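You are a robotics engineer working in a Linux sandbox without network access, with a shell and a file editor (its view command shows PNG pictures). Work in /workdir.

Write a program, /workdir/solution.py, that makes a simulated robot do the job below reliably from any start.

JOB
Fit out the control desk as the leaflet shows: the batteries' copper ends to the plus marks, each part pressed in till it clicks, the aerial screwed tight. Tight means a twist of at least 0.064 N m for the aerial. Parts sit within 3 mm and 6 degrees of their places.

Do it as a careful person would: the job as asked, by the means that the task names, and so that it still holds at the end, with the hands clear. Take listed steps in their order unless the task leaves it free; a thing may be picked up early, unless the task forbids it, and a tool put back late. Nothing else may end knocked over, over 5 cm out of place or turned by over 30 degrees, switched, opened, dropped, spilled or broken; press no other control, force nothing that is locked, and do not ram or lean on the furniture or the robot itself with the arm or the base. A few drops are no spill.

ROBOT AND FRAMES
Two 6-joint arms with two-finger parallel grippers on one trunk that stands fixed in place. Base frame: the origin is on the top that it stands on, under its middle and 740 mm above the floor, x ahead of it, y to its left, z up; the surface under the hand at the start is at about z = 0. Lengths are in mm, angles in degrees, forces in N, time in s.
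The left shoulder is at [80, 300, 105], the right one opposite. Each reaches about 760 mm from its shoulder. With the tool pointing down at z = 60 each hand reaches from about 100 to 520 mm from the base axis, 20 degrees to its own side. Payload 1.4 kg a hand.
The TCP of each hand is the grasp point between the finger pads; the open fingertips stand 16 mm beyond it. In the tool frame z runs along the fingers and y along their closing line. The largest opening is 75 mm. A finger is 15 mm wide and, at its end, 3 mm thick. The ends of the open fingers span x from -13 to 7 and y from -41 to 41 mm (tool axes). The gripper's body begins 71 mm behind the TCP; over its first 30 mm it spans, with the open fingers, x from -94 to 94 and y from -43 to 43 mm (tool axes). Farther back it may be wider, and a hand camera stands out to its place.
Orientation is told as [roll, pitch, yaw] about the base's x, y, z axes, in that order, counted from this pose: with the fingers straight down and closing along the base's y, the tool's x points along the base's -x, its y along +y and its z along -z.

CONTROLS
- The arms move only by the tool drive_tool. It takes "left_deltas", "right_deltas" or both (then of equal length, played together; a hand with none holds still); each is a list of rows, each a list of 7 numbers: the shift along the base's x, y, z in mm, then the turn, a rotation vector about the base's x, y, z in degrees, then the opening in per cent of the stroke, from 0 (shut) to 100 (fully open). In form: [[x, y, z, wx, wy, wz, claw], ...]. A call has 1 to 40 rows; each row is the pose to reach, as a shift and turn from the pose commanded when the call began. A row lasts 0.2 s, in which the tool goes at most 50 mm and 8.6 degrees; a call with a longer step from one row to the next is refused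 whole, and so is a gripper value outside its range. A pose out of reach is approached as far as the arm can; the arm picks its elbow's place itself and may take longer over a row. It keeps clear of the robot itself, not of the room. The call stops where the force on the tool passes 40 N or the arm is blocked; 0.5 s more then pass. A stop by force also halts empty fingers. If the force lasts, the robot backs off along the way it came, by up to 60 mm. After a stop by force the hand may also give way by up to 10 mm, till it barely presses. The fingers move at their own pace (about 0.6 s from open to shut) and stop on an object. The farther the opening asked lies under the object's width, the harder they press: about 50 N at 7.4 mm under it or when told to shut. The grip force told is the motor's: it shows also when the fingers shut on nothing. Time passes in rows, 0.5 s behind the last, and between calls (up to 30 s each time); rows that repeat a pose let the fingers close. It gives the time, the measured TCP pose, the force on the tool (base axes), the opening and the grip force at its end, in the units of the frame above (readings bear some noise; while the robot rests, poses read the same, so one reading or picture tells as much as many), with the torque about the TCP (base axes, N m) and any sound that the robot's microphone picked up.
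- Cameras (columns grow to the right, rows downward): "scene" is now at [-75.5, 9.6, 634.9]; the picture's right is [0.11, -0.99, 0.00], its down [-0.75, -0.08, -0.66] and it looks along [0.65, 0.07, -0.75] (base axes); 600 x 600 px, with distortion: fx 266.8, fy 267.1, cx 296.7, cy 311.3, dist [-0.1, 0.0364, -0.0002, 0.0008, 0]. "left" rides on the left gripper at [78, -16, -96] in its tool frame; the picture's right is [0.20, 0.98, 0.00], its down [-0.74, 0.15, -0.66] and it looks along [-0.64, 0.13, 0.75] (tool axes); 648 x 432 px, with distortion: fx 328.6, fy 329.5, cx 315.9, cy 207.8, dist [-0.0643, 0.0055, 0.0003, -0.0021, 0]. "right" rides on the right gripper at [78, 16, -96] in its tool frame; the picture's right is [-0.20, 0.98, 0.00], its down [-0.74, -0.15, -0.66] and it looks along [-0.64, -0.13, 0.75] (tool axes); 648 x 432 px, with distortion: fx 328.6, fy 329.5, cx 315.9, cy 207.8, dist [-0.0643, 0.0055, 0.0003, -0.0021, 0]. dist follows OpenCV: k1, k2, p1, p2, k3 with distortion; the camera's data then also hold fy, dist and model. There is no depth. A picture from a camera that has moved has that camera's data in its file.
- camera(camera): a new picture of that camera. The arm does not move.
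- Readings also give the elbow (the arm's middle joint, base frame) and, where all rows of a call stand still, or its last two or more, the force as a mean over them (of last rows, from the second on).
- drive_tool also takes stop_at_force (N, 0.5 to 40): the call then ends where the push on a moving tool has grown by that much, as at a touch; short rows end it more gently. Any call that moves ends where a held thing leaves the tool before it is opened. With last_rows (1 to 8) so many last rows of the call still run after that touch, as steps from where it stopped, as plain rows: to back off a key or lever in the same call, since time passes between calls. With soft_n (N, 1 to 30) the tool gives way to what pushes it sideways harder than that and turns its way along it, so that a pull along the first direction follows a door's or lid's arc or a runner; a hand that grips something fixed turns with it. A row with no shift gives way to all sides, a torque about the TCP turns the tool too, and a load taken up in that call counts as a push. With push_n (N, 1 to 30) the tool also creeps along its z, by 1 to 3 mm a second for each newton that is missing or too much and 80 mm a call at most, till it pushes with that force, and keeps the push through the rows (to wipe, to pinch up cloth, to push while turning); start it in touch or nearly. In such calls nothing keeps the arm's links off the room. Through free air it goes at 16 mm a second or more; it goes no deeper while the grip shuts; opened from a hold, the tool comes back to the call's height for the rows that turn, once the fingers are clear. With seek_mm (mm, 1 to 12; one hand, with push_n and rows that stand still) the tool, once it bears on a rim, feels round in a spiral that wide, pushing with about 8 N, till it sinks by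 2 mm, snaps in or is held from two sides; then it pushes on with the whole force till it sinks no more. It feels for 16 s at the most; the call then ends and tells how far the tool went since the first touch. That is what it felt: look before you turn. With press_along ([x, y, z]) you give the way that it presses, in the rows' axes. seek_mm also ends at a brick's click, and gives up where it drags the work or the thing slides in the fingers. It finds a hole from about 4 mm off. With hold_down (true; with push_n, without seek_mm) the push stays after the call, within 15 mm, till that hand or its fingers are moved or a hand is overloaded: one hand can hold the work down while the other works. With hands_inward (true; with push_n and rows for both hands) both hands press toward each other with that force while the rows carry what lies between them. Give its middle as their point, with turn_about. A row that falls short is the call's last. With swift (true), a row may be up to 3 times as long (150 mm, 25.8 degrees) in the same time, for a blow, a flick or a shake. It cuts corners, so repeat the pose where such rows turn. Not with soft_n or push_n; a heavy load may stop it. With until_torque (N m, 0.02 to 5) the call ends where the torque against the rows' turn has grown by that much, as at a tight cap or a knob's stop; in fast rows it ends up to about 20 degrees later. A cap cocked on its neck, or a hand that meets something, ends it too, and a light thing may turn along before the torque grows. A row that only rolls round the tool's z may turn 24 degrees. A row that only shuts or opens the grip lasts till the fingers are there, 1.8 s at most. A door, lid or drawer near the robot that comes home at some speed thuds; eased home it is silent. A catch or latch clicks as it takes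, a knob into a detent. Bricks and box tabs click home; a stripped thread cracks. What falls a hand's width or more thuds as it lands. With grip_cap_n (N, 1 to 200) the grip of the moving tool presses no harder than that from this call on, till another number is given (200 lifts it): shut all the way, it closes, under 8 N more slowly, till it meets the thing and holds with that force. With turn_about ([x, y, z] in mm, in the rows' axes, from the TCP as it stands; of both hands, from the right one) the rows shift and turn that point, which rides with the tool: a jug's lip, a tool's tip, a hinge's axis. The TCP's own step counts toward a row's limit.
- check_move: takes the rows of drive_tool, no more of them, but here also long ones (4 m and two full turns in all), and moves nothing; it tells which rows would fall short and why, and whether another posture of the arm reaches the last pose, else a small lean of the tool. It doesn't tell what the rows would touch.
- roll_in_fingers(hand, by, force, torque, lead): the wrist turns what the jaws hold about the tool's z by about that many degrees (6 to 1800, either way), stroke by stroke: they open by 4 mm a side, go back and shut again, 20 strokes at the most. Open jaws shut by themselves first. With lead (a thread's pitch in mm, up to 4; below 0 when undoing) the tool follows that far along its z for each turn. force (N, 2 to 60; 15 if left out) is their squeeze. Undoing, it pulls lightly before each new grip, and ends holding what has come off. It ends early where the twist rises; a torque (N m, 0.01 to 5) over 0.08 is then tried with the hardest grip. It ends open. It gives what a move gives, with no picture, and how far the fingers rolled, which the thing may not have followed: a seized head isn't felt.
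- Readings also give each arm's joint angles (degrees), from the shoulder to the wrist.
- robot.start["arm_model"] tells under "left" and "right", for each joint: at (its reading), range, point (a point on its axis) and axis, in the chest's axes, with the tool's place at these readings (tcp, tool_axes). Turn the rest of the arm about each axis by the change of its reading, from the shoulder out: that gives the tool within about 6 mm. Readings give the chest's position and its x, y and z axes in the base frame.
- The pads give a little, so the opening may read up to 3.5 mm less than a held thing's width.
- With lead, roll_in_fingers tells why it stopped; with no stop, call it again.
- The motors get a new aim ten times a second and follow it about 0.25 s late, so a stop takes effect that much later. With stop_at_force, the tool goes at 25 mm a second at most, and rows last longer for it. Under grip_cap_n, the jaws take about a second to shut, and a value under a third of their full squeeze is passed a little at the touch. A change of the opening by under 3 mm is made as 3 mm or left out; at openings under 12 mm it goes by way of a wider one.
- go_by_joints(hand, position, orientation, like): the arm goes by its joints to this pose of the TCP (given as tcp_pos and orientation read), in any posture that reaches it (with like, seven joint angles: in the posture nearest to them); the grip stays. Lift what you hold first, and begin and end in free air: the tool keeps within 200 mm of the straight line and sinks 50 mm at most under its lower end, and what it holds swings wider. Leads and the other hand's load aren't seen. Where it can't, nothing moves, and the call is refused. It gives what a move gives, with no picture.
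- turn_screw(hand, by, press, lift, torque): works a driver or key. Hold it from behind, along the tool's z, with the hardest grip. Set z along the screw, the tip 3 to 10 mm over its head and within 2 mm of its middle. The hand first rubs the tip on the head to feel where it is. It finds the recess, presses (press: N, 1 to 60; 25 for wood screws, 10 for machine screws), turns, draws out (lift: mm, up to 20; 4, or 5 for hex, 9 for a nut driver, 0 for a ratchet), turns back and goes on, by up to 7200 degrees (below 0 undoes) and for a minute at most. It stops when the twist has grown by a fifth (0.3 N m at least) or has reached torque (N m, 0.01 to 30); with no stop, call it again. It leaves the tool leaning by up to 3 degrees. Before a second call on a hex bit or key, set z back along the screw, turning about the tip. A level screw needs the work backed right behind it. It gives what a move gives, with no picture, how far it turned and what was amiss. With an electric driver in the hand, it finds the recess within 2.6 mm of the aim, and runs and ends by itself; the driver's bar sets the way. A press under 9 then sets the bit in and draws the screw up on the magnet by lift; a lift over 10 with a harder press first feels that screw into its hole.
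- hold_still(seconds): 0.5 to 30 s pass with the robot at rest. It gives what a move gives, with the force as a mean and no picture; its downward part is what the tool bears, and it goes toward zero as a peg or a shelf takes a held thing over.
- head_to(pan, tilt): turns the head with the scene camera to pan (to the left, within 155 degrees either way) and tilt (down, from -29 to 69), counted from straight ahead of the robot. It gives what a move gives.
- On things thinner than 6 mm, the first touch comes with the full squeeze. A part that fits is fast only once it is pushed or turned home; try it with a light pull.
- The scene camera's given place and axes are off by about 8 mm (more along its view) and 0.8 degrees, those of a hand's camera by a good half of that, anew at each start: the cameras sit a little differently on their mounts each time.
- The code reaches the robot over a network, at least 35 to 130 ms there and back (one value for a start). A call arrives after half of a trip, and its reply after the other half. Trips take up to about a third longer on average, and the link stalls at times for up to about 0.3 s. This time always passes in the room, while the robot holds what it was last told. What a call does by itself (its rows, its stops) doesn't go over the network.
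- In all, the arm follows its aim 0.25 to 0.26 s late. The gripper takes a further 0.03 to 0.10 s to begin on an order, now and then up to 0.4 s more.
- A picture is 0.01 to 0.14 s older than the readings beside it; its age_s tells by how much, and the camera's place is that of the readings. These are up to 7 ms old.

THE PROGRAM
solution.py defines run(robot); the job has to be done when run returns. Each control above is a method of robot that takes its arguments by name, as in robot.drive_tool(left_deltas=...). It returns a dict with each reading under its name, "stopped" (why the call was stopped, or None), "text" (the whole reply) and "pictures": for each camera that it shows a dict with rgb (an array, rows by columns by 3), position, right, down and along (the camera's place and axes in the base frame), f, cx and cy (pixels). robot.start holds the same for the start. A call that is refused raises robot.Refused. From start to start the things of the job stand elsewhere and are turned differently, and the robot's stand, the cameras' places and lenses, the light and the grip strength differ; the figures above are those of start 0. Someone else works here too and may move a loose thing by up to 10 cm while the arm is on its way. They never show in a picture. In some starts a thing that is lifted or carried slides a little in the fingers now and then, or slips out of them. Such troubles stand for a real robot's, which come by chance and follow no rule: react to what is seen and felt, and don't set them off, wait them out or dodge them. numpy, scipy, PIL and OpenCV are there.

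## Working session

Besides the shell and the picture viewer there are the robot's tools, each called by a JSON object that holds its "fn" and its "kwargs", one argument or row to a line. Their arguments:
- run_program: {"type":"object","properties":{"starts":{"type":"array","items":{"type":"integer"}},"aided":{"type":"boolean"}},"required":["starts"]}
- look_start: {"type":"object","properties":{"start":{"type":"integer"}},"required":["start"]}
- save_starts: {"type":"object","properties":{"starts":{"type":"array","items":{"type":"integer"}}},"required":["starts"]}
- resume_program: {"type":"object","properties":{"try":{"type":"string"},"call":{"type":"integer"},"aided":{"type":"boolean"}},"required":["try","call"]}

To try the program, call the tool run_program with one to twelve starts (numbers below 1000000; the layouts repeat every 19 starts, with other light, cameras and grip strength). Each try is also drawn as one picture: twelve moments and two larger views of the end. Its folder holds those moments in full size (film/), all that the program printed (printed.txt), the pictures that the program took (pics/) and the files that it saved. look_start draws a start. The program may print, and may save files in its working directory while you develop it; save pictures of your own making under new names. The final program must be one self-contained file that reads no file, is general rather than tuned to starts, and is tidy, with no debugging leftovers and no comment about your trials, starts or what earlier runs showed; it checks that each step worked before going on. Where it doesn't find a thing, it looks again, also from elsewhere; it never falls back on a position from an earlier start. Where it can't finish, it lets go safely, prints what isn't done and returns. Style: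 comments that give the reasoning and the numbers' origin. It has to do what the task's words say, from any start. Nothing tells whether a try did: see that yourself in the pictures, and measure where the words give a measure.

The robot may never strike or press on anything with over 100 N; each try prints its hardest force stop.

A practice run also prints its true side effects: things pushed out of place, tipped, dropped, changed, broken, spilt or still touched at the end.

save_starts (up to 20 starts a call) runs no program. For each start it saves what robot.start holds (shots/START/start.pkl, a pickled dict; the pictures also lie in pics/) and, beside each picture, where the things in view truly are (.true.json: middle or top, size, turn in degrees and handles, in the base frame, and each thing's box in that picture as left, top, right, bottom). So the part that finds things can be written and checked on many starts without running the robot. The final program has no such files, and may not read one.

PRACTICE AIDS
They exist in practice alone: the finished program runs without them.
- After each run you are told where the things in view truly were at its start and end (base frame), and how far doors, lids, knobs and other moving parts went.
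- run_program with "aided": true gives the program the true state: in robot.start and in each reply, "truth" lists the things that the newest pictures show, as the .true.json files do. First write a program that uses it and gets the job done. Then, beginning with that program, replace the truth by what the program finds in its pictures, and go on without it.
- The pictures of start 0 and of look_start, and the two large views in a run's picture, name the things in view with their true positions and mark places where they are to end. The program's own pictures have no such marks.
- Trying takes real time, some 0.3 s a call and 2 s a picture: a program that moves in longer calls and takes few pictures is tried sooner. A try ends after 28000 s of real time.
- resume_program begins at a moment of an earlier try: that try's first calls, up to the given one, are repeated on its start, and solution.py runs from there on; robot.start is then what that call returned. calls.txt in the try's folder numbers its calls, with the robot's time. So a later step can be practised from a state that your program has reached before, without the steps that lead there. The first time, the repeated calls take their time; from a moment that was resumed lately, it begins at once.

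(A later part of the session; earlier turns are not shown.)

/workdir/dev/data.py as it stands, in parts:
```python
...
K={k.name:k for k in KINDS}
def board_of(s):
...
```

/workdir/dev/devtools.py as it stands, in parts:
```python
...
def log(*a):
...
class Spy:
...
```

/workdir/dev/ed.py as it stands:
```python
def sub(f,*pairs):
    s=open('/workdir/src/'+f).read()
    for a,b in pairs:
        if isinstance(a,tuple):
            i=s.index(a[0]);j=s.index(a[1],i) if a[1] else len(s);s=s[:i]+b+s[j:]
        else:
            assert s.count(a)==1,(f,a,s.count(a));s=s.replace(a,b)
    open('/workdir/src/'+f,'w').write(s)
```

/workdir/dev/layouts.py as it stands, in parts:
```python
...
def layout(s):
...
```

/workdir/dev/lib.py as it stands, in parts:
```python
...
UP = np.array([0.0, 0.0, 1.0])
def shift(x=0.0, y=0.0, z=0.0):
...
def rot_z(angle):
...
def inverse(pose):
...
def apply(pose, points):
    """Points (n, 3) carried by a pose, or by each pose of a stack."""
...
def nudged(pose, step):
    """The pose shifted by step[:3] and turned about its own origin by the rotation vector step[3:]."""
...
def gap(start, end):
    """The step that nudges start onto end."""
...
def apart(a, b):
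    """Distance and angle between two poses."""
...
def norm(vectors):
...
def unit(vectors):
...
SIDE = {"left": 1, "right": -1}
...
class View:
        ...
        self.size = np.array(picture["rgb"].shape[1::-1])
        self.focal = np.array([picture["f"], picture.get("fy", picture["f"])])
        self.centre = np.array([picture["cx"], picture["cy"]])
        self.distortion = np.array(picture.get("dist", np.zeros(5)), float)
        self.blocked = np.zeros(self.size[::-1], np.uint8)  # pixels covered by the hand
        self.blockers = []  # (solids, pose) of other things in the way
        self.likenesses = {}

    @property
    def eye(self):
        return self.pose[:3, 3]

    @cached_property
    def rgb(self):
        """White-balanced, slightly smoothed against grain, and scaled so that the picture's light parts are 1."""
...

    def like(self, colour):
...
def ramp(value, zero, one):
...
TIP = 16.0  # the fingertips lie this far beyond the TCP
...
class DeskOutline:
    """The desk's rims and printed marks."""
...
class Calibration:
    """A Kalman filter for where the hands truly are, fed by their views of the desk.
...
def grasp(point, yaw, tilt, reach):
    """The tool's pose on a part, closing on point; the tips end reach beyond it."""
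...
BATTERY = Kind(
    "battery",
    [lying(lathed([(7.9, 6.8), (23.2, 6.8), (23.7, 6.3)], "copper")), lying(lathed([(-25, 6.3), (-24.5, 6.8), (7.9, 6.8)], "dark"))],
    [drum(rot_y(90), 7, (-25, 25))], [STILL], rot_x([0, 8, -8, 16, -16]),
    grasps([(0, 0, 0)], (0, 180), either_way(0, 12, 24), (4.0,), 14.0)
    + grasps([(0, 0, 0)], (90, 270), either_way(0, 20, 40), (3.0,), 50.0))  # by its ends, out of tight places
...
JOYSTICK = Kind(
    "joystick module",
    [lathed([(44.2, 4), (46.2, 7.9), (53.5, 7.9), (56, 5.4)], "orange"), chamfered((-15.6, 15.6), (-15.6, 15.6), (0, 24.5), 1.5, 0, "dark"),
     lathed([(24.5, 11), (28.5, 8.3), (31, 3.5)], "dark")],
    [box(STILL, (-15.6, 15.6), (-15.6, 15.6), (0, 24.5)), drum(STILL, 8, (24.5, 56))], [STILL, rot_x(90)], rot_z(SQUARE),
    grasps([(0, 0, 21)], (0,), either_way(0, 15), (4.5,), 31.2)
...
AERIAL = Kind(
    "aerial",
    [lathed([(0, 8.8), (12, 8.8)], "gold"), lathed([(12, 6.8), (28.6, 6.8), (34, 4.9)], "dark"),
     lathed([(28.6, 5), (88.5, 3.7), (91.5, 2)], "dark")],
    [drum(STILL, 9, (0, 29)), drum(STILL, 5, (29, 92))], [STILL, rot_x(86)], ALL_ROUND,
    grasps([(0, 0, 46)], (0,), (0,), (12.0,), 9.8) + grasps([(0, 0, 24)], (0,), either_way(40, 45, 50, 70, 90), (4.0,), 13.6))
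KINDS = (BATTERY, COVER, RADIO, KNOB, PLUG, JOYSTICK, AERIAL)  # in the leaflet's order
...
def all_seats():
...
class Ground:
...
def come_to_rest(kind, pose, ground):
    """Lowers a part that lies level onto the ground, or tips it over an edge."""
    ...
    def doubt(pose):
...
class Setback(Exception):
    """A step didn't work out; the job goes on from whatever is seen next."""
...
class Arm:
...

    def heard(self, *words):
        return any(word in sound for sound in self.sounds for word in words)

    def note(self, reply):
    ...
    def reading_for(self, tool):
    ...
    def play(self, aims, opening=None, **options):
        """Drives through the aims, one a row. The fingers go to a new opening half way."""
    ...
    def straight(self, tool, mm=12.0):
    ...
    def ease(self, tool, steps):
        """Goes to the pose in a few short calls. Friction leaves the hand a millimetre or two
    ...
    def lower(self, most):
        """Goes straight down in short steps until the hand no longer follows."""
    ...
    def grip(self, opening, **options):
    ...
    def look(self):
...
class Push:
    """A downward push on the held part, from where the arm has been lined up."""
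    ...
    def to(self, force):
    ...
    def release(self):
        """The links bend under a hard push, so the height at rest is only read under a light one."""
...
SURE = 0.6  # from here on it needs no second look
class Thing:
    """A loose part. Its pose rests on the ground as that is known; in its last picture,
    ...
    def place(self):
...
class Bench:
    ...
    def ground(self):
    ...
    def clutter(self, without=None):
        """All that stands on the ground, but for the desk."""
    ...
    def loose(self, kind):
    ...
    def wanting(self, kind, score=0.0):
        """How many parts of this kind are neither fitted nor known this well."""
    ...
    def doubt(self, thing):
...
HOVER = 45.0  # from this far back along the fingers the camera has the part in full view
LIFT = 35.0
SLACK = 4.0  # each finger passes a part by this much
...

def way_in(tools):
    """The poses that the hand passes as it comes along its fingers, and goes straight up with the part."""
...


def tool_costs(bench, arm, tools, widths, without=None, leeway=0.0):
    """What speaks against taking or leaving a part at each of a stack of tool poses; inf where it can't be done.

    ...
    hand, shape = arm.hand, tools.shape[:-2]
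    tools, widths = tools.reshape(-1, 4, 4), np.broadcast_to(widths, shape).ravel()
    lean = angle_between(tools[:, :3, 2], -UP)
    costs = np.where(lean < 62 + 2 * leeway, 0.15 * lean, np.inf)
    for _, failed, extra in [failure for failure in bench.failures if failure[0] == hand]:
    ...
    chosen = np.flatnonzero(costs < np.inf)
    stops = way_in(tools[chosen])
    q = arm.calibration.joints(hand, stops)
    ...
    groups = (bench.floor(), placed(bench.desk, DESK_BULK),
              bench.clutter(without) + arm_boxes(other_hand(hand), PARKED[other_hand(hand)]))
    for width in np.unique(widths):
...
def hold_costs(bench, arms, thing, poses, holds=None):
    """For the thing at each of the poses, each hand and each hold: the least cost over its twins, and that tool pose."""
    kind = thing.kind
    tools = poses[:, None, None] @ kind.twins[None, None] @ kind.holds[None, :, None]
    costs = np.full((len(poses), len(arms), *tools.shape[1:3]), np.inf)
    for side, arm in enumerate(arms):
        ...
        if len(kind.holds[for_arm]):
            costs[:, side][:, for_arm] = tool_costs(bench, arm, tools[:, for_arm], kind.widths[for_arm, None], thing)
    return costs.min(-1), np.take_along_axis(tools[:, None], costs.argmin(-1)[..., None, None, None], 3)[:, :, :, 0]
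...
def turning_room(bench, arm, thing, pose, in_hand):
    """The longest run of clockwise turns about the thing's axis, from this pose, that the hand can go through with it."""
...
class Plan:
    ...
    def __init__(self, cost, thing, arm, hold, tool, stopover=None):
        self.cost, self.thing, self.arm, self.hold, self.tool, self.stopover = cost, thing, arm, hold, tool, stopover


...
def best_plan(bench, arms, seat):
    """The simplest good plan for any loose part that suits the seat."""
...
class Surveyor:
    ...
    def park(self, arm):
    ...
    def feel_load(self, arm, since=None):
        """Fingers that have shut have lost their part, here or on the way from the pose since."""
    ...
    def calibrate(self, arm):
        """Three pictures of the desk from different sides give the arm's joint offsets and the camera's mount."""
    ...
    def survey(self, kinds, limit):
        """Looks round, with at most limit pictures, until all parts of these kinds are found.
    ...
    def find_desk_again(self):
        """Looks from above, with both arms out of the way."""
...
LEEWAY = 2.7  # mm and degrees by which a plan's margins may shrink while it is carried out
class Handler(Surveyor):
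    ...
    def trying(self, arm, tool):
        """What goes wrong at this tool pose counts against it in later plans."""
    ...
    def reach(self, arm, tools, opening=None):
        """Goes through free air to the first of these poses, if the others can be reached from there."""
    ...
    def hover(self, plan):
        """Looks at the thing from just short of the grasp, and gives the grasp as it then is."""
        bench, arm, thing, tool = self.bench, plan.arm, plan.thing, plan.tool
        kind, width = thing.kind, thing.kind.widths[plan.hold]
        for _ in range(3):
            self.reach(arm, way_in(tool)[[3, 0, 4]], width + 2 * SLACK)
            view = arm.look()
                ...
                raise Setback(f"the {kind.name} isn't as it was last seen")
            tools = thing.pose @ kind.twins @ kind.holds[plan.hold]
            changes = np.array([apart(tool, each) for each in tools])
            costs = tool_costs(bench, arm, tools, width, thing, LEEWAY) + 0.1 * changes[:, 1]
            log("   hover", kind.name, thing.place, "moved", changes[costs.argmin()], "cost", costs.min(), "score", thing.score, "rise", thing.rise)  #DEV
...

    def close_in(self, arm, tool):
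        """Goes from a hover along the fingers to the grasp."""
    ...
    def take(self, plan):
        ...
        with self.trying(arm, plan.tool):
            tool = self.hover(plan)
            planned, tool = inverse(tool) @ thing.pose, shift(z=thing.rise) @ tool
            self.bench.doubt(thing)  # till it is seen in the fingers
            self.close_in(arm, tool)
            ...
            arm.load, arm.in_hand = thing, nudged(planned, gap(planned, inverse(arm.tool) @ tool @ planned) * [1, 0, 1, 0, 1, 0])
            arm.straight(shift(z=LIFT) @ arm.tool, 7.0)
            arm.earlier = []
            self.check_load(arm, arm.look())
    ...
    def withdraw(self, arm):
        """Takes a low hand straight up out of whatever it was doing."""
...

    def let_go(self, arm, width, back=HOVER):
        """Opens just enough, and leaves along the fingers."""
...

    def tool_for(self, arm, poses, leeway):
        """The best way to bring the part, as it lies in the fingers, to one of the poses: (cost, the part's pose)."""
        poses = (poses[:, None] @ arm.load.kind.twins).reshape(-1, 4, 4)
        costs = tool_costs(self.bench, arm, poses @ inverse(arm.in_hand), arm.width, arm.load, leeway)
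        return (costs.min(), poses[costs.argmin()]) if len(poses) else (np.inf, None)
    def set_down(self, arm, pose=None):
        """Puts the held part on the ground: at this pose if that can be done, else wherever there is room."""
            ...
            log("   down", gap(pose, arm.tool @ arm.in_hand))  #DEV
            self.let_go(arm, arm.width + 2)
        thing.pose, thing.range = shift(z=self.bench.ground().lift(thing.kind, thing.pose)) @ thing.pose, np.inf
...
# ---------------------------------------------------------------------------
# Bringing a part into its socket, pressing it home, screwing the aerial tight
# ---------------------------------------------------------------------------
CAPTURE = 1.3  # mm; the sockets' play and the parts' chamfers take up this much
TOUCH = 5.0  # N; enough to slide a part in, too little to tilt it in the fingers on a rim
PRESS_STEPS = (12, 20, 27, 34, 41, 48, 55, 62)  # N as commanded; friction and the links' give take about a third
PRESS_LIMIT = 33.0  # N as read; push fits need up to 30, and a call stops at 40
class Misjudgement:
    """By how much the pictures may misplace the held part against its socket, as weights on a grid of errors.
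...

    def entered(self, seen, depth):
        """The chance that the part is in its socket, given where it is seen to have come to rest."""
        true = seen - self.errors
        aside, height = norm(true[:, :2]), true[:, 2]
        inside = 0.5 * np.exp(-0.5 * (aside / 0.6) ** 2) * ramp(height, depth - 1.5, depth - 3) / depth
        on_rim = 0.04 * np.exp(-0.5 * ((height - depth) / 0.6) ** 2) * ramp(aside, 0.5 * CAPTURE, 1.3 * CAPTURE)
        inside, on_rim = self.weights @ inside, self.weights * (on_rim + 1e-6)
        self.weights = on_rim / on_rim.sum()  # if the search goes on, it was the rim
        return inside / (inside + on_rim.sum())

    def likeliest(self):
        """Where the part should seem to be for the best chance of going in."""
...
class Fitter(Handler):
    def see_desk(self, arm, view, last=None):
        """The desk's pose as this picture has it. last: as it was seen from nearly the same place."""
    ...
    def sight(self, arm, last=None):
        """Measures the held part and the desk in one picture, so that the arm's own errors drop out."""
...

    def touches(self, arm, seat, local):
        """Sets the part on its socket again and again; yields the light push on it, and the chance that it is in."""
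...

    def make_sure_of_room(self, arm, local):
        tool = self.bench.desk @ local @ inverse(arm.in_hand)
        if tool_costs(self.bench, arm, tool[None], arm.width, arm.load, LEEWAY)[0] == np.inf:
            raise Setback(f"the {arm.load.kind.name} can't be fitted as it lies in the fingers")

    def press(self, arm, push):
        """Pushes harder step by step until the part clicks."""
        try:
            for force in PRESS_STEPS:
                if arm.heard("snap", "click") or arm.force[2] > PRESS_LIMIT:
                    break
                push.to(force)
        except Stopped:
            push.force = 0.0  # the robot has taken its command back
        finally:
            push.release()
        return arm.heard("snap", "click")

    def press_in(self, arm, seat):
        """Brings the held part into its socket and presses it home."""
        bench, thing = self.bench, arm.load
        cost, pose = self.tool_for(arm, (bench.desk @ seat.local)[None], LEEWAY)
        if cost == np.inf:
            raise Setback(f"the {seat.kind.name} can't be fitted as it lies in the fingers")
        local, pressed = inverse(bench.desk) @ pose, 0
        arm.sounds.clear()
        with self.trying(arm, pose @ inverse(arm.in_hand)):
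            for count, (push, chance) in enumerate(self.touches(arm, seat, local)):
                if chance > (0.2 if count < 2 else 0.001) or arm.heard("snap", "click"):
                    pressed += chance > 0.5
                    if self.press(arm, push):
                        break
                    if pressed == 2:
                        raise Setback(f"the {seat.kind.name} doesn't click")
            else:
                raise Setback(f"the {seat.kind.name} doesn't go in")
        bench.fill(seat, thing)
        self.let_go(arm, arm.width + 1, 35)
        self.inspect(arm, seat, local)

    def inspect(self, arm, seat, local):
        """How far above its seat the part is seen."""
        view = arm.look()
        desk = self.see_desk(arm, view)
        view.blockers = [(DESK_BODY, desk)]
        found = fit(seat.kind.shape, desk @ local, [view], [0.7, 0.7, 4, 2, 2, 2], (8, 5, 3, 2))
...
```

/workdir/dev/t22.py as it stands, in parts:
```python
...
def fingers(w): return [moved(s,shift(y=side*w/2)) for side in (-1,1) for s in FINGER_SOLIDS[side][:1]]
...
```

```bash
cd /workdir/dev && cat > e1.py <<'EOF'
from ed import sub
sub('65_planning.py',
(('def way_in(tools):','def tool_costs('),'''def back_off(kind, in_hand):
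    """The shift, in the tool's frame, that takes the open fingers clear of a part that lies so between them.

    They go back along themselves. From the top of the aerial the wrist can't rise that far, so they leave it sideways.
    """
    skin = apply(in_hand, kind.skin)
    depth = TIP - np.where(abs(skin[..., 0]) < 12, skin[..., 2], TIP).min(-1)[..., None]
    return np.where(depth > 50, (-28.0, 0.0, -15.0), -np.maximum(depth + 14, HOVER) * UP)


def way_in(tools, back):
    """The poses that the hand passes between a grasp and the hover before it, and the one to which it lifts the part."""
    steps = shift(*np.moveaxis(back[..., None] * [0, 0.27, 0.58, 1], -2, 0))
    return np.concatenate([tools[..., None, :, :] @ steps, shift(z=[LIFT]) @ tools[..., None, :, :]], -3)


'''),
('def tool_costs(bench, arm, tools, widths, without=None, leeway=0.0):','def tool_costs(bench, arm, thing, tools, in_hand, widths, leeway=0.0):'),
('taking or leaving a part at each','taking or leaving the thing at each'),
('''    tools, widths = tools.reshape(-1, 4, 4), np.broadcast_to(widths, shape).ravel()
''','''    tools, widths = tools.reshape(-1, 4, 4), np.broadcast_to(widths, shape).ravel()
    backs = np.broadcast_to(back_off(thing.kind, in_hand), shape + (3,)).reshape(-1, 3)
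'''),
('stops = way_in(tools[chosen])','stops = way_in(tools[chosen], backs[chosen])'),
('bench.clutter(without) + arm_boxes','bench.clutter(thing) + arm_boxes'),
('''tool_costs(bench, arm, tools[:, for_arm], kind.widths[for_arm, None], thing)''','''tool_costs(bench, arm, thing, tools[:, for_arm], inverse(kind.holds[for_arm, None]),
                                                    kind.widths[for_arm, None])'''),
)
sub('75_handling.py',
('''        kind, width = thing.kind, thing.kind.widths[plan.hold]
        for _ in range(3):
            self.reach(arm, way_in(tool)[[3, 0, 4]], width + 2 * SLACK)''','''        kind = thing.kind
        for _ in range(3):
            self.reach(arm, way_in(tool, plan.back)[[3, 0, 4]], plan.width + 2 * SLACK)'''),
('''            tools = thing.pose @ kind.twins @ kind.holds[plan.hold]
''','''            tools = thing.pose @ kind.twins @ inverse(plan.in_hand)
'''),
('tool_costs(bench, arm, tools, width, thing, LEEWAY)','tool_costs(bench, arm, thing, tools, plan.in_hand, plan.width, LEEWAY)'),
(('    def close_in(','            arm.straight(shift(z=LIFT) @ arm.tool, 7.0)\n            arm.earlier'),'''    def close_in(self, arm, tool, back):
        """Goes from a hover to the grasp."""
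        arm.straight(tool @ shift(*back))
        arm.straight(tool @ shift(*0.55 * back))
        arm.ease(tool, 3)
        if apart(arm.tool, tool)[0] > 4.5:
            arm.straight(tool @ shift(*back))
            raise Setback("the fingers met something on their way")

    def take(self, plan):
        arm, thing = plan.arm, plan.thing
        with self.trying(arm, plan.tool):
            tool = shift(z=thing.rise) @ self.hover(plan)
            self.bench.doubt(thing)  # till it is seen in the fingers
            self.close_in(arm, tool, plan.back)
            arm.grip(0)
            if abs(arm.width - plan.width + 1.5) > 4:  # the pads give by up to 3.5 mm
                self.leave(arm, max(arm.width, plan.width), plan.back)
                raise Setback(f"the fingers missed the {thing.kind.name}")
            # The pads centre the part and square it, so only a miss along them or about their closing line lasts.
            miss = gap(plan.in_hand, inverse(arm.tool) @ tool @ plan.in_hand)
            arm.load, arm.in_hand = thing, nudged(plan.in_hand, miss * [1, 0, 1, 0, 1, 0])
'''),
('''            tool = shift(z=thing.rise) @ self.hover(plan)
''','''            tool = self.hover(plan)
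            tool = shift(z=thing.rise) @ tool
'''),
(('    def let_go(','    def tool_for('),'''    def leave(self, arm, width, back):
        """Opens just enough for a part of this width, and backs off."""
        tool = arm.tool
        arm.play([arm.read])  # a command beyond what the hand touches would make it leap once it is free
        arm.grip(width + 2 * SLACK)
        arm.straight(tool @ shift(*back), 9.0)

    def let_go(self, arm):
        thing, arm.load = arm.load, None
        thing.pose = arm.tool @ arm.in_hand
        self.leave(arm, arm.width + 1.5, back_off(thing.kind, arm.in_hand))

'''),
('tool_costs(self.bench, arm, poses @ inverse(arm.in_hand), arm.width, arm.load, leeway)','tool_costs(self.bench, arm, arm.load, poses @ inverse(arm.in_hand), arm.in_hand, arm.width, leeway)'),
('self.let_go(arm, arm.width + 2)','self.let_go(arm)'),
)
sub('65_planning.py',
('''        self.cost, self.thing, self.arm, self.hold, self.tool, self.stopover = cost, thing, arm, hold, tool, stopover
''','''        self.cost, self.thing, self.arm, self.tool, self.stopover = cost, thing, arm, tool, stopover
        self.in_hand, self.width = inverse(thing.kind.holds[hold]), thing.kind.widths[hold]
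        self.back = back_off(thing.kind, self.in_hand)
        self.hold = hold  #DEV
'''))
sub('78_fitting.py',
(('    def entered(','    def likeliest('),'''    def entered(self, seen, depth):
        """The chance that the part is in its socket, given where it is seen to have come to rest."""
        true = seen - self.errors
        aside, height = norm(true[:, :2]), true[:, 2]
        inside = 0.5 * np.exp(-0.5 * (aside / 0.6) ** 2) * ramp(height, depth - 1.5, depth - 3) / depth
        on_rim = 0.04 * np.exp(-0.5 * ((height - depth) / 0.6) ** 2) * ramp(aside, 0.5 * CAPTURE, 1.3 * CAPTURE)
        inside, on_rim = self.weights @ inside, self.weights * (on_rim + 1e-6)
        self.weights = on_rim / on_rim.sum()  # if the search goes on, it was the rim
        return inside / (inside + on_rim.sum())

'''),
(('    def touches(','    def make_sure_of_room('),'''    def bring_over(self, arm, seat, local):
        """Carries the part to above its socket. Gives the desk as seen from there, and what that view leaves in doubt."""
        self.reach(arm, shift(z=[max(LIFT, seat.depth + 24), 0]) @ self.bench.desk @ local @ inverse(arm.in_hand))
        desk = self.sight(arm)
        return desk, Misjudgement(unit((desk @ local - arm.tool @ arm.mount)[:3, 3]))

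    def touch(self, arm, seat, local, desk, aside):
        """Sets the part down on its socket, aiming this far aside, and leaves a light push on it.

        Gives that push, the desk as it is then seen, and how far from its seat the part is seen.
        """
        aim = shift(*(aside + seat.depth * UP))
        log("   aim", aside)  #DEV
        for _ in range(3):  # a part that has swung in the fingers changes the hand's pose, and needs another look
            self.make_sure_of_room(arm, local)
            arm.ease(shift(z=9) @ aim @ desk @ local @ inverse(arm.in_hand), 2)
            desk = self.sight(arm, desk)
            if (np.array(apart(shift(z=9) @ aim @ desk @ local, arm.load.pose)) < (4.5, 5)).all():
                break
        self.make_sure_of_room(arm, local)
        arm.ease(shift(z=1) @ aim @ desk @ local @ inverse(arm.in_hand), 3)
        arm.lower(seat.depth + 4)
        push = Push(arm)
        push.to(TOUCH)
        desk = self.sight(arm, desk)
        log("   touch", gap(desk @ local, arm.load.pose), "of", seat.depth, "z", arm.tool[2, 3])  #DEV
        return push, desk, gap(desk @ local, arm.load.pose)[:3]

    def lift_off(self, arm, seat, push, seen):
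        push.to(0.0)
        arm.straight(shift(z=max(seat.depth + 6 - seen[2], 6)) @ arm.tool, 4.0)

'''),
('tool_costs(self.bench, arm, tool[None], arm.width, arm.load, LEEWAY)','tool_costs(self.bench, arm, arm.load, tool[None], arm.in_hand, arm.width, LEEWAY)'),
(('    def press(self','    def inspect('),'''    def press(self, arm, push):
        """Pushes harder step by step until the part clicks."""
        try:
            for force in PRESS_STEPS:
                if arm.clicked or arm.force[2] > PRESS_LIMIT:
                    break
                push.to(force)
        except Stopped:
            push.force = 0.0  # the robot has taken its command back
        finally:
            push.release()

    def feel_in(self, arm, seat, local):
        """Sets the part on its socket again and again, and presses when it is likely to be in."""
        desk, error = self.bring_over(arm, seat, local)
        pressed = 0
        for count in range(7):
            push, desk, seen = self.touch(arm, seat, local, desk, error.likeliest())
            chance = error.entered(seen, seat.depth)
            log("   chance", chance)  #DEV
            if chance > (0.2 if count < 2 else 0.001) or arm.clicked:
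                self.press(arm, push)
            if arm.clicked:
                return
            self.lift_off(arm, seat, push, seen)
            pressed += chance > 0.5
            if pressed == 2:
                break
        raise Setback(f"the {seat.kind.name} doesn't click home")

    def press_in(self, arm, seat):
        """Brings the held part into its socket, presses it home and lets it go."""
        bench, thing = self.bench, arm.load
        cost, pose = self.tool_for(arm, (bench.desk @ seat.local)[None], LEEWAY)
        if cost == np.inf:
            raise Setback(f"the {seat.kind.name} can't be fitted as it lies in the fingers")
        local = inverse(bench.desk) @ pose
        arm.sounds.clear()
        with self.trying(arm, pose @ inverse(arm.in_hand)):
            try:
                self.feel_in(arm, seat, local)
            except Setback:
                if not arm.clicked or arm.load is None:  # after the click the part mustn't be lifted again
                    raise
        bench.fill(seat, thing)
        self.let_go(arm)
        self.inspect(arm, seat, local)

'''),
('# Bringing a part into its socket, pressing it home, screwing the aerial tight','# Bringing a part into its socket and pressing it home'),
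)
sub('55_arm.py',
('''    def heard(self, *words):
        return any(word in sound for sound in self.sounds for word in words)
''','''    @property
    def clicked(self):
        return any(word in sound for sound in self.sounds for word in ("snap", "click"))
'''))
EOF
python3 e1.py
cat > ../src/79_screwing.py <<'EOF'


# ---------------------------------------------------------------------------
# The aerial: onto its stud, then round and round in strokes of the wrist
# ---------------------------------------------------------------------------

THREAD = 1080.0  # degrees from where the thread takes to where it is tight
THREAD_RISE = 3.0  # mm that the aerial sinks on that way
STROKE = 21  # poses, 8 degrees apart
TWIST = 0.09  # N m; 0.064 is asked for, and the reading errs by about 0.02
SQUEEZE = 26.0  # N; the pads then slip on the rod at about 0.14 N m, which spares the thread


class Screwer(Fitter):
    turned = 0.0  # degrees that the aerial has been screwed on

    def strokes_of(self, arm, thing, seat, in_hand):
        """The turns of the hand about the stud that make up one stroke."""
        angles = turning_room(self.bench, arm, thing, self.bench.desk @ seat.local, in_hand)
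        if len(angles) < 4:
            raise Setback("there is no room to turn the aerial")
        return angles[max(len(angles) - STROKE, 0) // 2:][:STROKE]

    def put_on(self, arm, seat):
        """Slips the held aerial over its stud. The camera sees its foot badly, so this goes by feel: a first touch
        well to the side gives the height of the stud's top, and over the stud it sinks 5 mm below that."""
        thing = arm.load
        local = seat.local @ rot_z(self.strokes_of(arm, thing, seat, arm.in_hand)[0])
        with self.trying(arm, self.bench.desk @ local @ inverse(arm.in_hand)):
            desk, error = self.bring_over(arm, seat, local)
            # To the side, along the pads' closing line, a touch doesn't swing it in the fingers.
            aside, top = 3.5 * unit(arm.tool[:3, 1] * [1, 1, 0]), np.array([-np.inf, -np.inf])
            for _ in range(8):
                push, desk, seen = self.touch(arm, seat, local, desk, aside)
                heights = np.array([arm.tool[2, 3], seen[2]])  # as felt and as seen
                if (top - heights > (3.0, 1.5)).all():
                    break
                top = heights
                error.entered(seen, seat.depth)
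                self.lift_off(arm, seat, push, seen)
                aside = error.likeliest()
            else:
                raise Setback("the aerial doesn't go onto its stud")
        push.to(0.0)
        arm.load, thing.pose, self.turned = None, desk @ local, 0.0
        self.bench.things.remove(thing)
        arm.play([arm.read])
        arm.grip(AERIAL.widths[0] + 2 * SLACK + 2)
        return desk

    def stroke(self, arm, seat, desk, angles):
        """Takes the aerial anew and turns it till the stroke ends or the twist rises. Gives how far it turned."""
        rise = THREAD_RISE * max(1 - self.turned / THREAD, 0)
        aims = arm.reading_for(desk @ seat.local @ shift(z=rise) @ rot_z(angles) @ AERIAL.holds[0])
        back = aims[:np.argmin([apart(aim, arm.read)[1] for aim in aims]) + 1][::-1]
        arm.play([*back, back[-1]])
        arm.grip(0, grip_cap_n=SQUEEZE)
        if abs(arm.width - AERIAL.widths[0] + 1.5) > 3:
            raise Setback("the fingers missed the aerial")
        start = arm.read
        with suppress(Stopped):
            # Aiming 2.5 mm low keeps a light push on it, so that the thread takes.
            arm.play(list(shift(z=-2.5) @ aims[[*range(1, len(aims)), -1]]), until_torque=TWIST)
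        turned = -gap(start, arm.read)[5]
        log("   stroke", turned, self.turned, "M", arm.moment * 1000, "F", arm.force, arm.sounds)  #DEV
        arm.grip(AERIAL.widths[0] + 2 * SLACK + 2, grip_cap_n=200)
        return turned

    def screw_on(self, arm, seat):
        """It is tight once, near the thread's end, the twist has stopped three strokes in a row at their very start."""
        thing = arm.load
        desk = self.put_on(arm, seat)
        angles, stops = self.strokes_of(arm, thing, seat, inverse(AERIAL.holds[0])), 0
        for _ in range(int(2 * THREAD / np.ptp(angles)) + 8):
            turned = self.stroke(arm, seat, desk, angles)
            self.turned += turned
            stops = stops + 1 if turned < min(0.7 * np.ptp(angles), 50) else 0
            if stops == 3:
                break
            desk = self.see_desk(arm, arm.look(), desk)
        seat.filled = stops == 3 and self.turned > 0.8 * THREAD
        arm.straight(arm.tool @ shift(*back_off(AERIAL, inverse(AERIAL.holds[0]))), 9.0)
EOF
cat > ../src/80_job.py <<'EOF'


# ---------------------------------------------------------------------------
# The job
# ---------------------------------------------------------------------------

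SETBACKS = 10  # as many as one seat may cost


class Job(Screwer):
    def prepare(self):
        for arm in self.arms:
            self.calibrate(arm)
        self.survey(KINDS, 14)
        self.bench.surveyed = True
        log("SURVEY", self.bench.plus, [self.bench.wanting(kind) for kind in KINDS])  #DEV

    def fit_held(self, arm, seat):
        if seat.kind is AERIAL:
            self.screw_on(arm, seat)
        else:
            self.press_in(arm, seat)

    def step(self, seat):
        """One move toward filling the seat, from whatever the state of things is."""
        bench = self.bench
        if bench.desk_in_doubt:
            self.find_desk_again()
        for arm in self.arms:
            self.feel_load(arm)
            if arm.load is not None:
                self.set_down(arm)
        if bench.wanting(seat.kind, SURE):
            self.survey([seat.kind], 5)
        plan = best_plan(bench, self.arms, seat)
        if plan is None:
            bench.failures.clear()
            for thing in bench.loose(seat.kind):
                bench.doubt(thing)
            raise Setback(f"no {seat.kind.name} is found that can be taken")
        log("PLAN", seat.kind.name, plan.thing.place, plan.arm.hand, plan.hold, plan.cost, plan.stopover is not None)  #DEV
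        self.take(plan)
        if plan.stopover is None:
            self.fit_held(plan.arm, seat)
        else:
            self.set_down(plan.arm, plan.stopover)

    def fill(self, seat):
        for _ in range(SETBACKS):
            try:
                self.step(seat)
            except (Setback, self.robot.Refused) as setback:
                log("SETBACK", setback)  #DEV
                print(f"{seat.kind.name}: {setback}")
                for arm in self.arms:
                    self.withdraw(arm)
            if seat.filled:
                return True
        return False

    def clear_away(self):
        for arm in self.arms:
            with suppress(Setback, self.robot.Refused):
                if arm.load is not None:
                    self.set_down(arm)
            with suppress(Setback, self.robot.Refused):
                self.park(arm)


def run(robot):
    robot = Spy(robot)  #DEV
    job = Job(robot)
    job.prepare()
    for seat in job.bench.seats:
        if not job.fill(seat):
            break
    job.clear_away()
    missing = [seat.kind.name for seat in job.bench.seats if not seat.filled]
    print("Not fitted: " + ", ".join(missing) if missing else "The desk is fitted out.")
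    print("t", robot.t, "cpu %.0f" % _time.process_time(), "pics", robot.pics)  #DEV
EOF
cat > t15.py <<'EOF'
from data import *
from layouts import layout
import lib,time
lib.log=lambda *a:None
class Rb: pass
def truth_pose(t,G):
    k=K[t['name']];c=t['centre'];tilt=t.get('tilt',0)
    rest=k.rests[0] if k is BATTERY or tilt<45 else k.rests[1]
    p=shift(c[0],c[1],0)@rot_z(t['yaw']+90*(k is JOYSTICK and tilt>45))@rest
    return come_to_rest(k,shift(z=G.height(p[:3,3]))@p,G)
def make(s):
    st=pickle.load(open(f'../shots/{s}/start.pkl','rb'));L=layout(s);N={t['name']:t for t in L}
    b=Bench.__new__(Bench);d=N['control desk'];b.calibration=Calibration([*d['centre'][:2],d['yaw']])
    b.board=board_of(s);t=N['control desk leaflet'];b.leaflet=shift(*t['centre'][:2],0)@rot_z(t['yaw']+90)@shift(-96.5)
    b.seats=all_seats();b.things=[];b.surveyed=True;b.failures=[];b.outline=DeskOutline();b.spilled=False;b.gone=[]
    for t in L:
        if t['name'] in K:
            th=Thing(K[t['name']]);th.pose=truth_pose(t,b.ground());th.score=1;b.things.append(th)
            if t['name']=='arming plug' and t['tilt']<45: th.pose=shift(*t['centre'][:2],10)
    r=Rb();r.start=st
    return b,[Arm(r,h,b.calibration) for h in SIDE]
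if __name__=='__main__':
  for s in map(int,sys.argv[1:]):
    b,arms=make(s);out=[];t0=time.time()
    for seat in b.seats:
        o=seat.kind.name[:3]+':'
        for n in range(4):
            P=b.loose(seat.kind)
            if not P: o+='none';break
            p=best_plan(b,arms,seat)
            if p is None: o+="FAIL"+str(P[0].place[:2].round());b.things.remove(P[0]);break
            o+=f'{p.arm.hand[0]}{p.hold}/{p.cost:.0f}'
            if p.stopover is None: b.things.remove(p.thing);break
            p.thing.pose=p.stopover;o+='>'
        seat.filled=True;out.append(o)
    print(s,*out,'%.0fs'%(time.time()-t0),flush=True)
EOF
python3 build.py - && (python3 t15.py 0 1 2 3 4 5 6 7 8 9 > /tmp/a.txt & python3 t15.py 10 11 12 13 14 15 16 17 18 > /tmp/b.txt; wait; cat /tmp/a.txt /tmp/b.txt)
```

```text
0 bat:l0/6 bat:l0/7 bat:l2/29 bat:l2/32 bat:r2/11 rad:r27/162>r16/112>l0/10 tri:l2/10 arm:r7/88 joy:l5/162>l2/40 joy:l13/165>r5/102>r0/24 aer:l0/8 8s
1 bat:l5/6 bat:l6/21 bat:l15/67>l5/6 bat:l0/75>l5/6 bat:r2/6 rad:r0/4 tri:l2/10 arm:r2/18 joy:r0/21 joy:l11/167>l7/114>l0/29 aer:l0/8 7s
2 bat:l0/6 bat:l0/6 bat:l0/30 bat:none bat:r3/25 rad:r1/23 tri:l0/7 arm:r12/101>l8/40 joy:r5/104>l0/23 joy:l16/178>r5/113>l1/39 aer:l0/5 5s
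3 bat:l5/9 bat:l5/11 bat:l0/19 bat:l0/26 bat:r0/3 rad:r20/147>r16/86>r0/4 tri:r2/5 arm:r1/17 joy:l5/103>l0/27 joy:r13/177>r5/116>r0/36 aer:l0/17 7s
4 bat:l0/14 bat:l0/22 bat:l1/35 bat:l10/72>r5/5 bat:r2/4 rad:r20/151>r16/90>l1/14 tri:r2/5 arm:r0/4 joy:l0/27 joy:r14/160>r7/99>r0/16 aer:l0/155 7s
5 bat:l0/6 bat:l0/14 bat:l0/30 bat:l15/79>r0/9 bat:r0/2 rad:r0/6 tri:r0/7 arm:FAIL[ 171. -342.] joy:r14/157>r5/91>r0/16 joy:r14/155>r5/91>r0/16 aer:l0/6 7s
6 bat:l0/12 bat:l0/27 bat:l0/16 bat:l0/34 bat:r2/5 rad:r1/14 tri:r2/7 arm:FAIL[ 220. -289.] joy:r1/40 joy:l13/156>r5/95>r0/19 aer:l0/11 5s
7 bat:l5/6 bat:l5/8 bat:l5/12 bat:l5/14 bat:r2/5 rad:r29/155>l16/80>l9/6 tri:l2/9 arm:r14/179>l7/85 joy:l5/127>l0/24 joy:r13/175>l5/115>l0/29 aer:l0/7 13s
8 bat:l0/6 bat:l0/15 bat:l5/17 bat:l0/45 bat:r2/4 rad:r27/168>r16/85>l9/5 tri:r2/8 arm:r2/15 joy:r0/17 joy:r5/128>r1/39 aer:l0/6 5s
9 bat:l0/6 bat:l0/26 bat:l5/52 bat:FAIL[161. 321.] bat:r2/5 rad:r5/116>r9/20 tri:r0/5 arm:r12/154>r8/79 joy:l14/159>l7/98>l0/16 joy:r14/154>r5/92>r0/17 aer:l0/7 11s
10 bat:l0/6 bat:l0/13 bat:l0/26 bat:l10/69>l0/8 bat:r2/7 rad:l5/121>l0/16 tri:r2/8 arm:r7/120 joy:r5/128>l0/32 joy:l11/171>l7/107>r0/21 aer:l0/8 9s
11 bat:l0/6 bat:l0/7 bat:l6/33 bat:l15/69>l0/6 bat:r2/10 rad:r1/14 tri:l0/3 arm:FAIL[ 240. -103.] joy:l5/102>l0/16 joy:l5/107>l0/26 aer:l0/5 4s
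12 bat:r7/37 bat:r5/41 bat:l6/80>l0/6 bat:l15/89>l0/8 bat:r2/7 rad:r1/24 tri:r2/8 arm:r2/8 joy:l13/160>l7/104>l0/17 joy:r16/175>r7/108>r0/21 aer:l0/8 9s
13 bat:l0/21 bat:l2/34 bat:r5/45 bat:l0/72 bat:r0/3 rad:r25/182>r16/99>r0/19 tri:r2/5 arm:r0/3 joy:l11/180>l5/97>l0/22 joy:r13/167>r7/108>r0/15 aer:l0/130 8s
14 bat:r0/8 bat:l0/24 bat:l0/37 bat:l17/80>r5/15 bat:r2/6 rad:r20/108>l5/39 tri:r0/6 arm:r1/13 joy:r16/168>l5/103>l0/18 joy:r5/142>r0/16 aer:l0/6 8s
15 bat:l0/5 bat:l0/10 bat:l0/8 bat:l19/140>r5/6 bat:r2/5 rad:r1/14 tri:r2/7 arm:r12/115>r8/41 joy:l13/163>l7/101>l0/19 joy:FAIL[455. -50.] aer:l0/6 7s
16 bat:l5/7 bat:l0/13 bat:l5/8 bat:l5/32 bat:r3/13 rad:l20/152>l16/82>l9/7 tri:l0/1 arm:l2/9 joy:l5/95>l0/16 joy:l11/165>l5/96>l0/21 aer:l0/5 7s
17 bat:l0/6 bat:l0/10 bat:l0/29 bat:l10/75>l0/13 bat:r2/5 rad:r27/107>l8/46 tri:r2/8 arm:r2/11 joy:l7/99>l0/17 joy:r14/173>r5/112>r1/38 aer:l0/5 8s
18 bat:l0/20 bat:l0/49 bat:l15/72>r5/11 bat:l15/76>r5/10 bat:r2/5 rad:r27/158>l16/116>r1/14 tri:r2/10 arm:FAIL[ 217. -338.] joy:r1/38 joy:l13/163>r5/96>r0/16 aer:l0/168 11s
```

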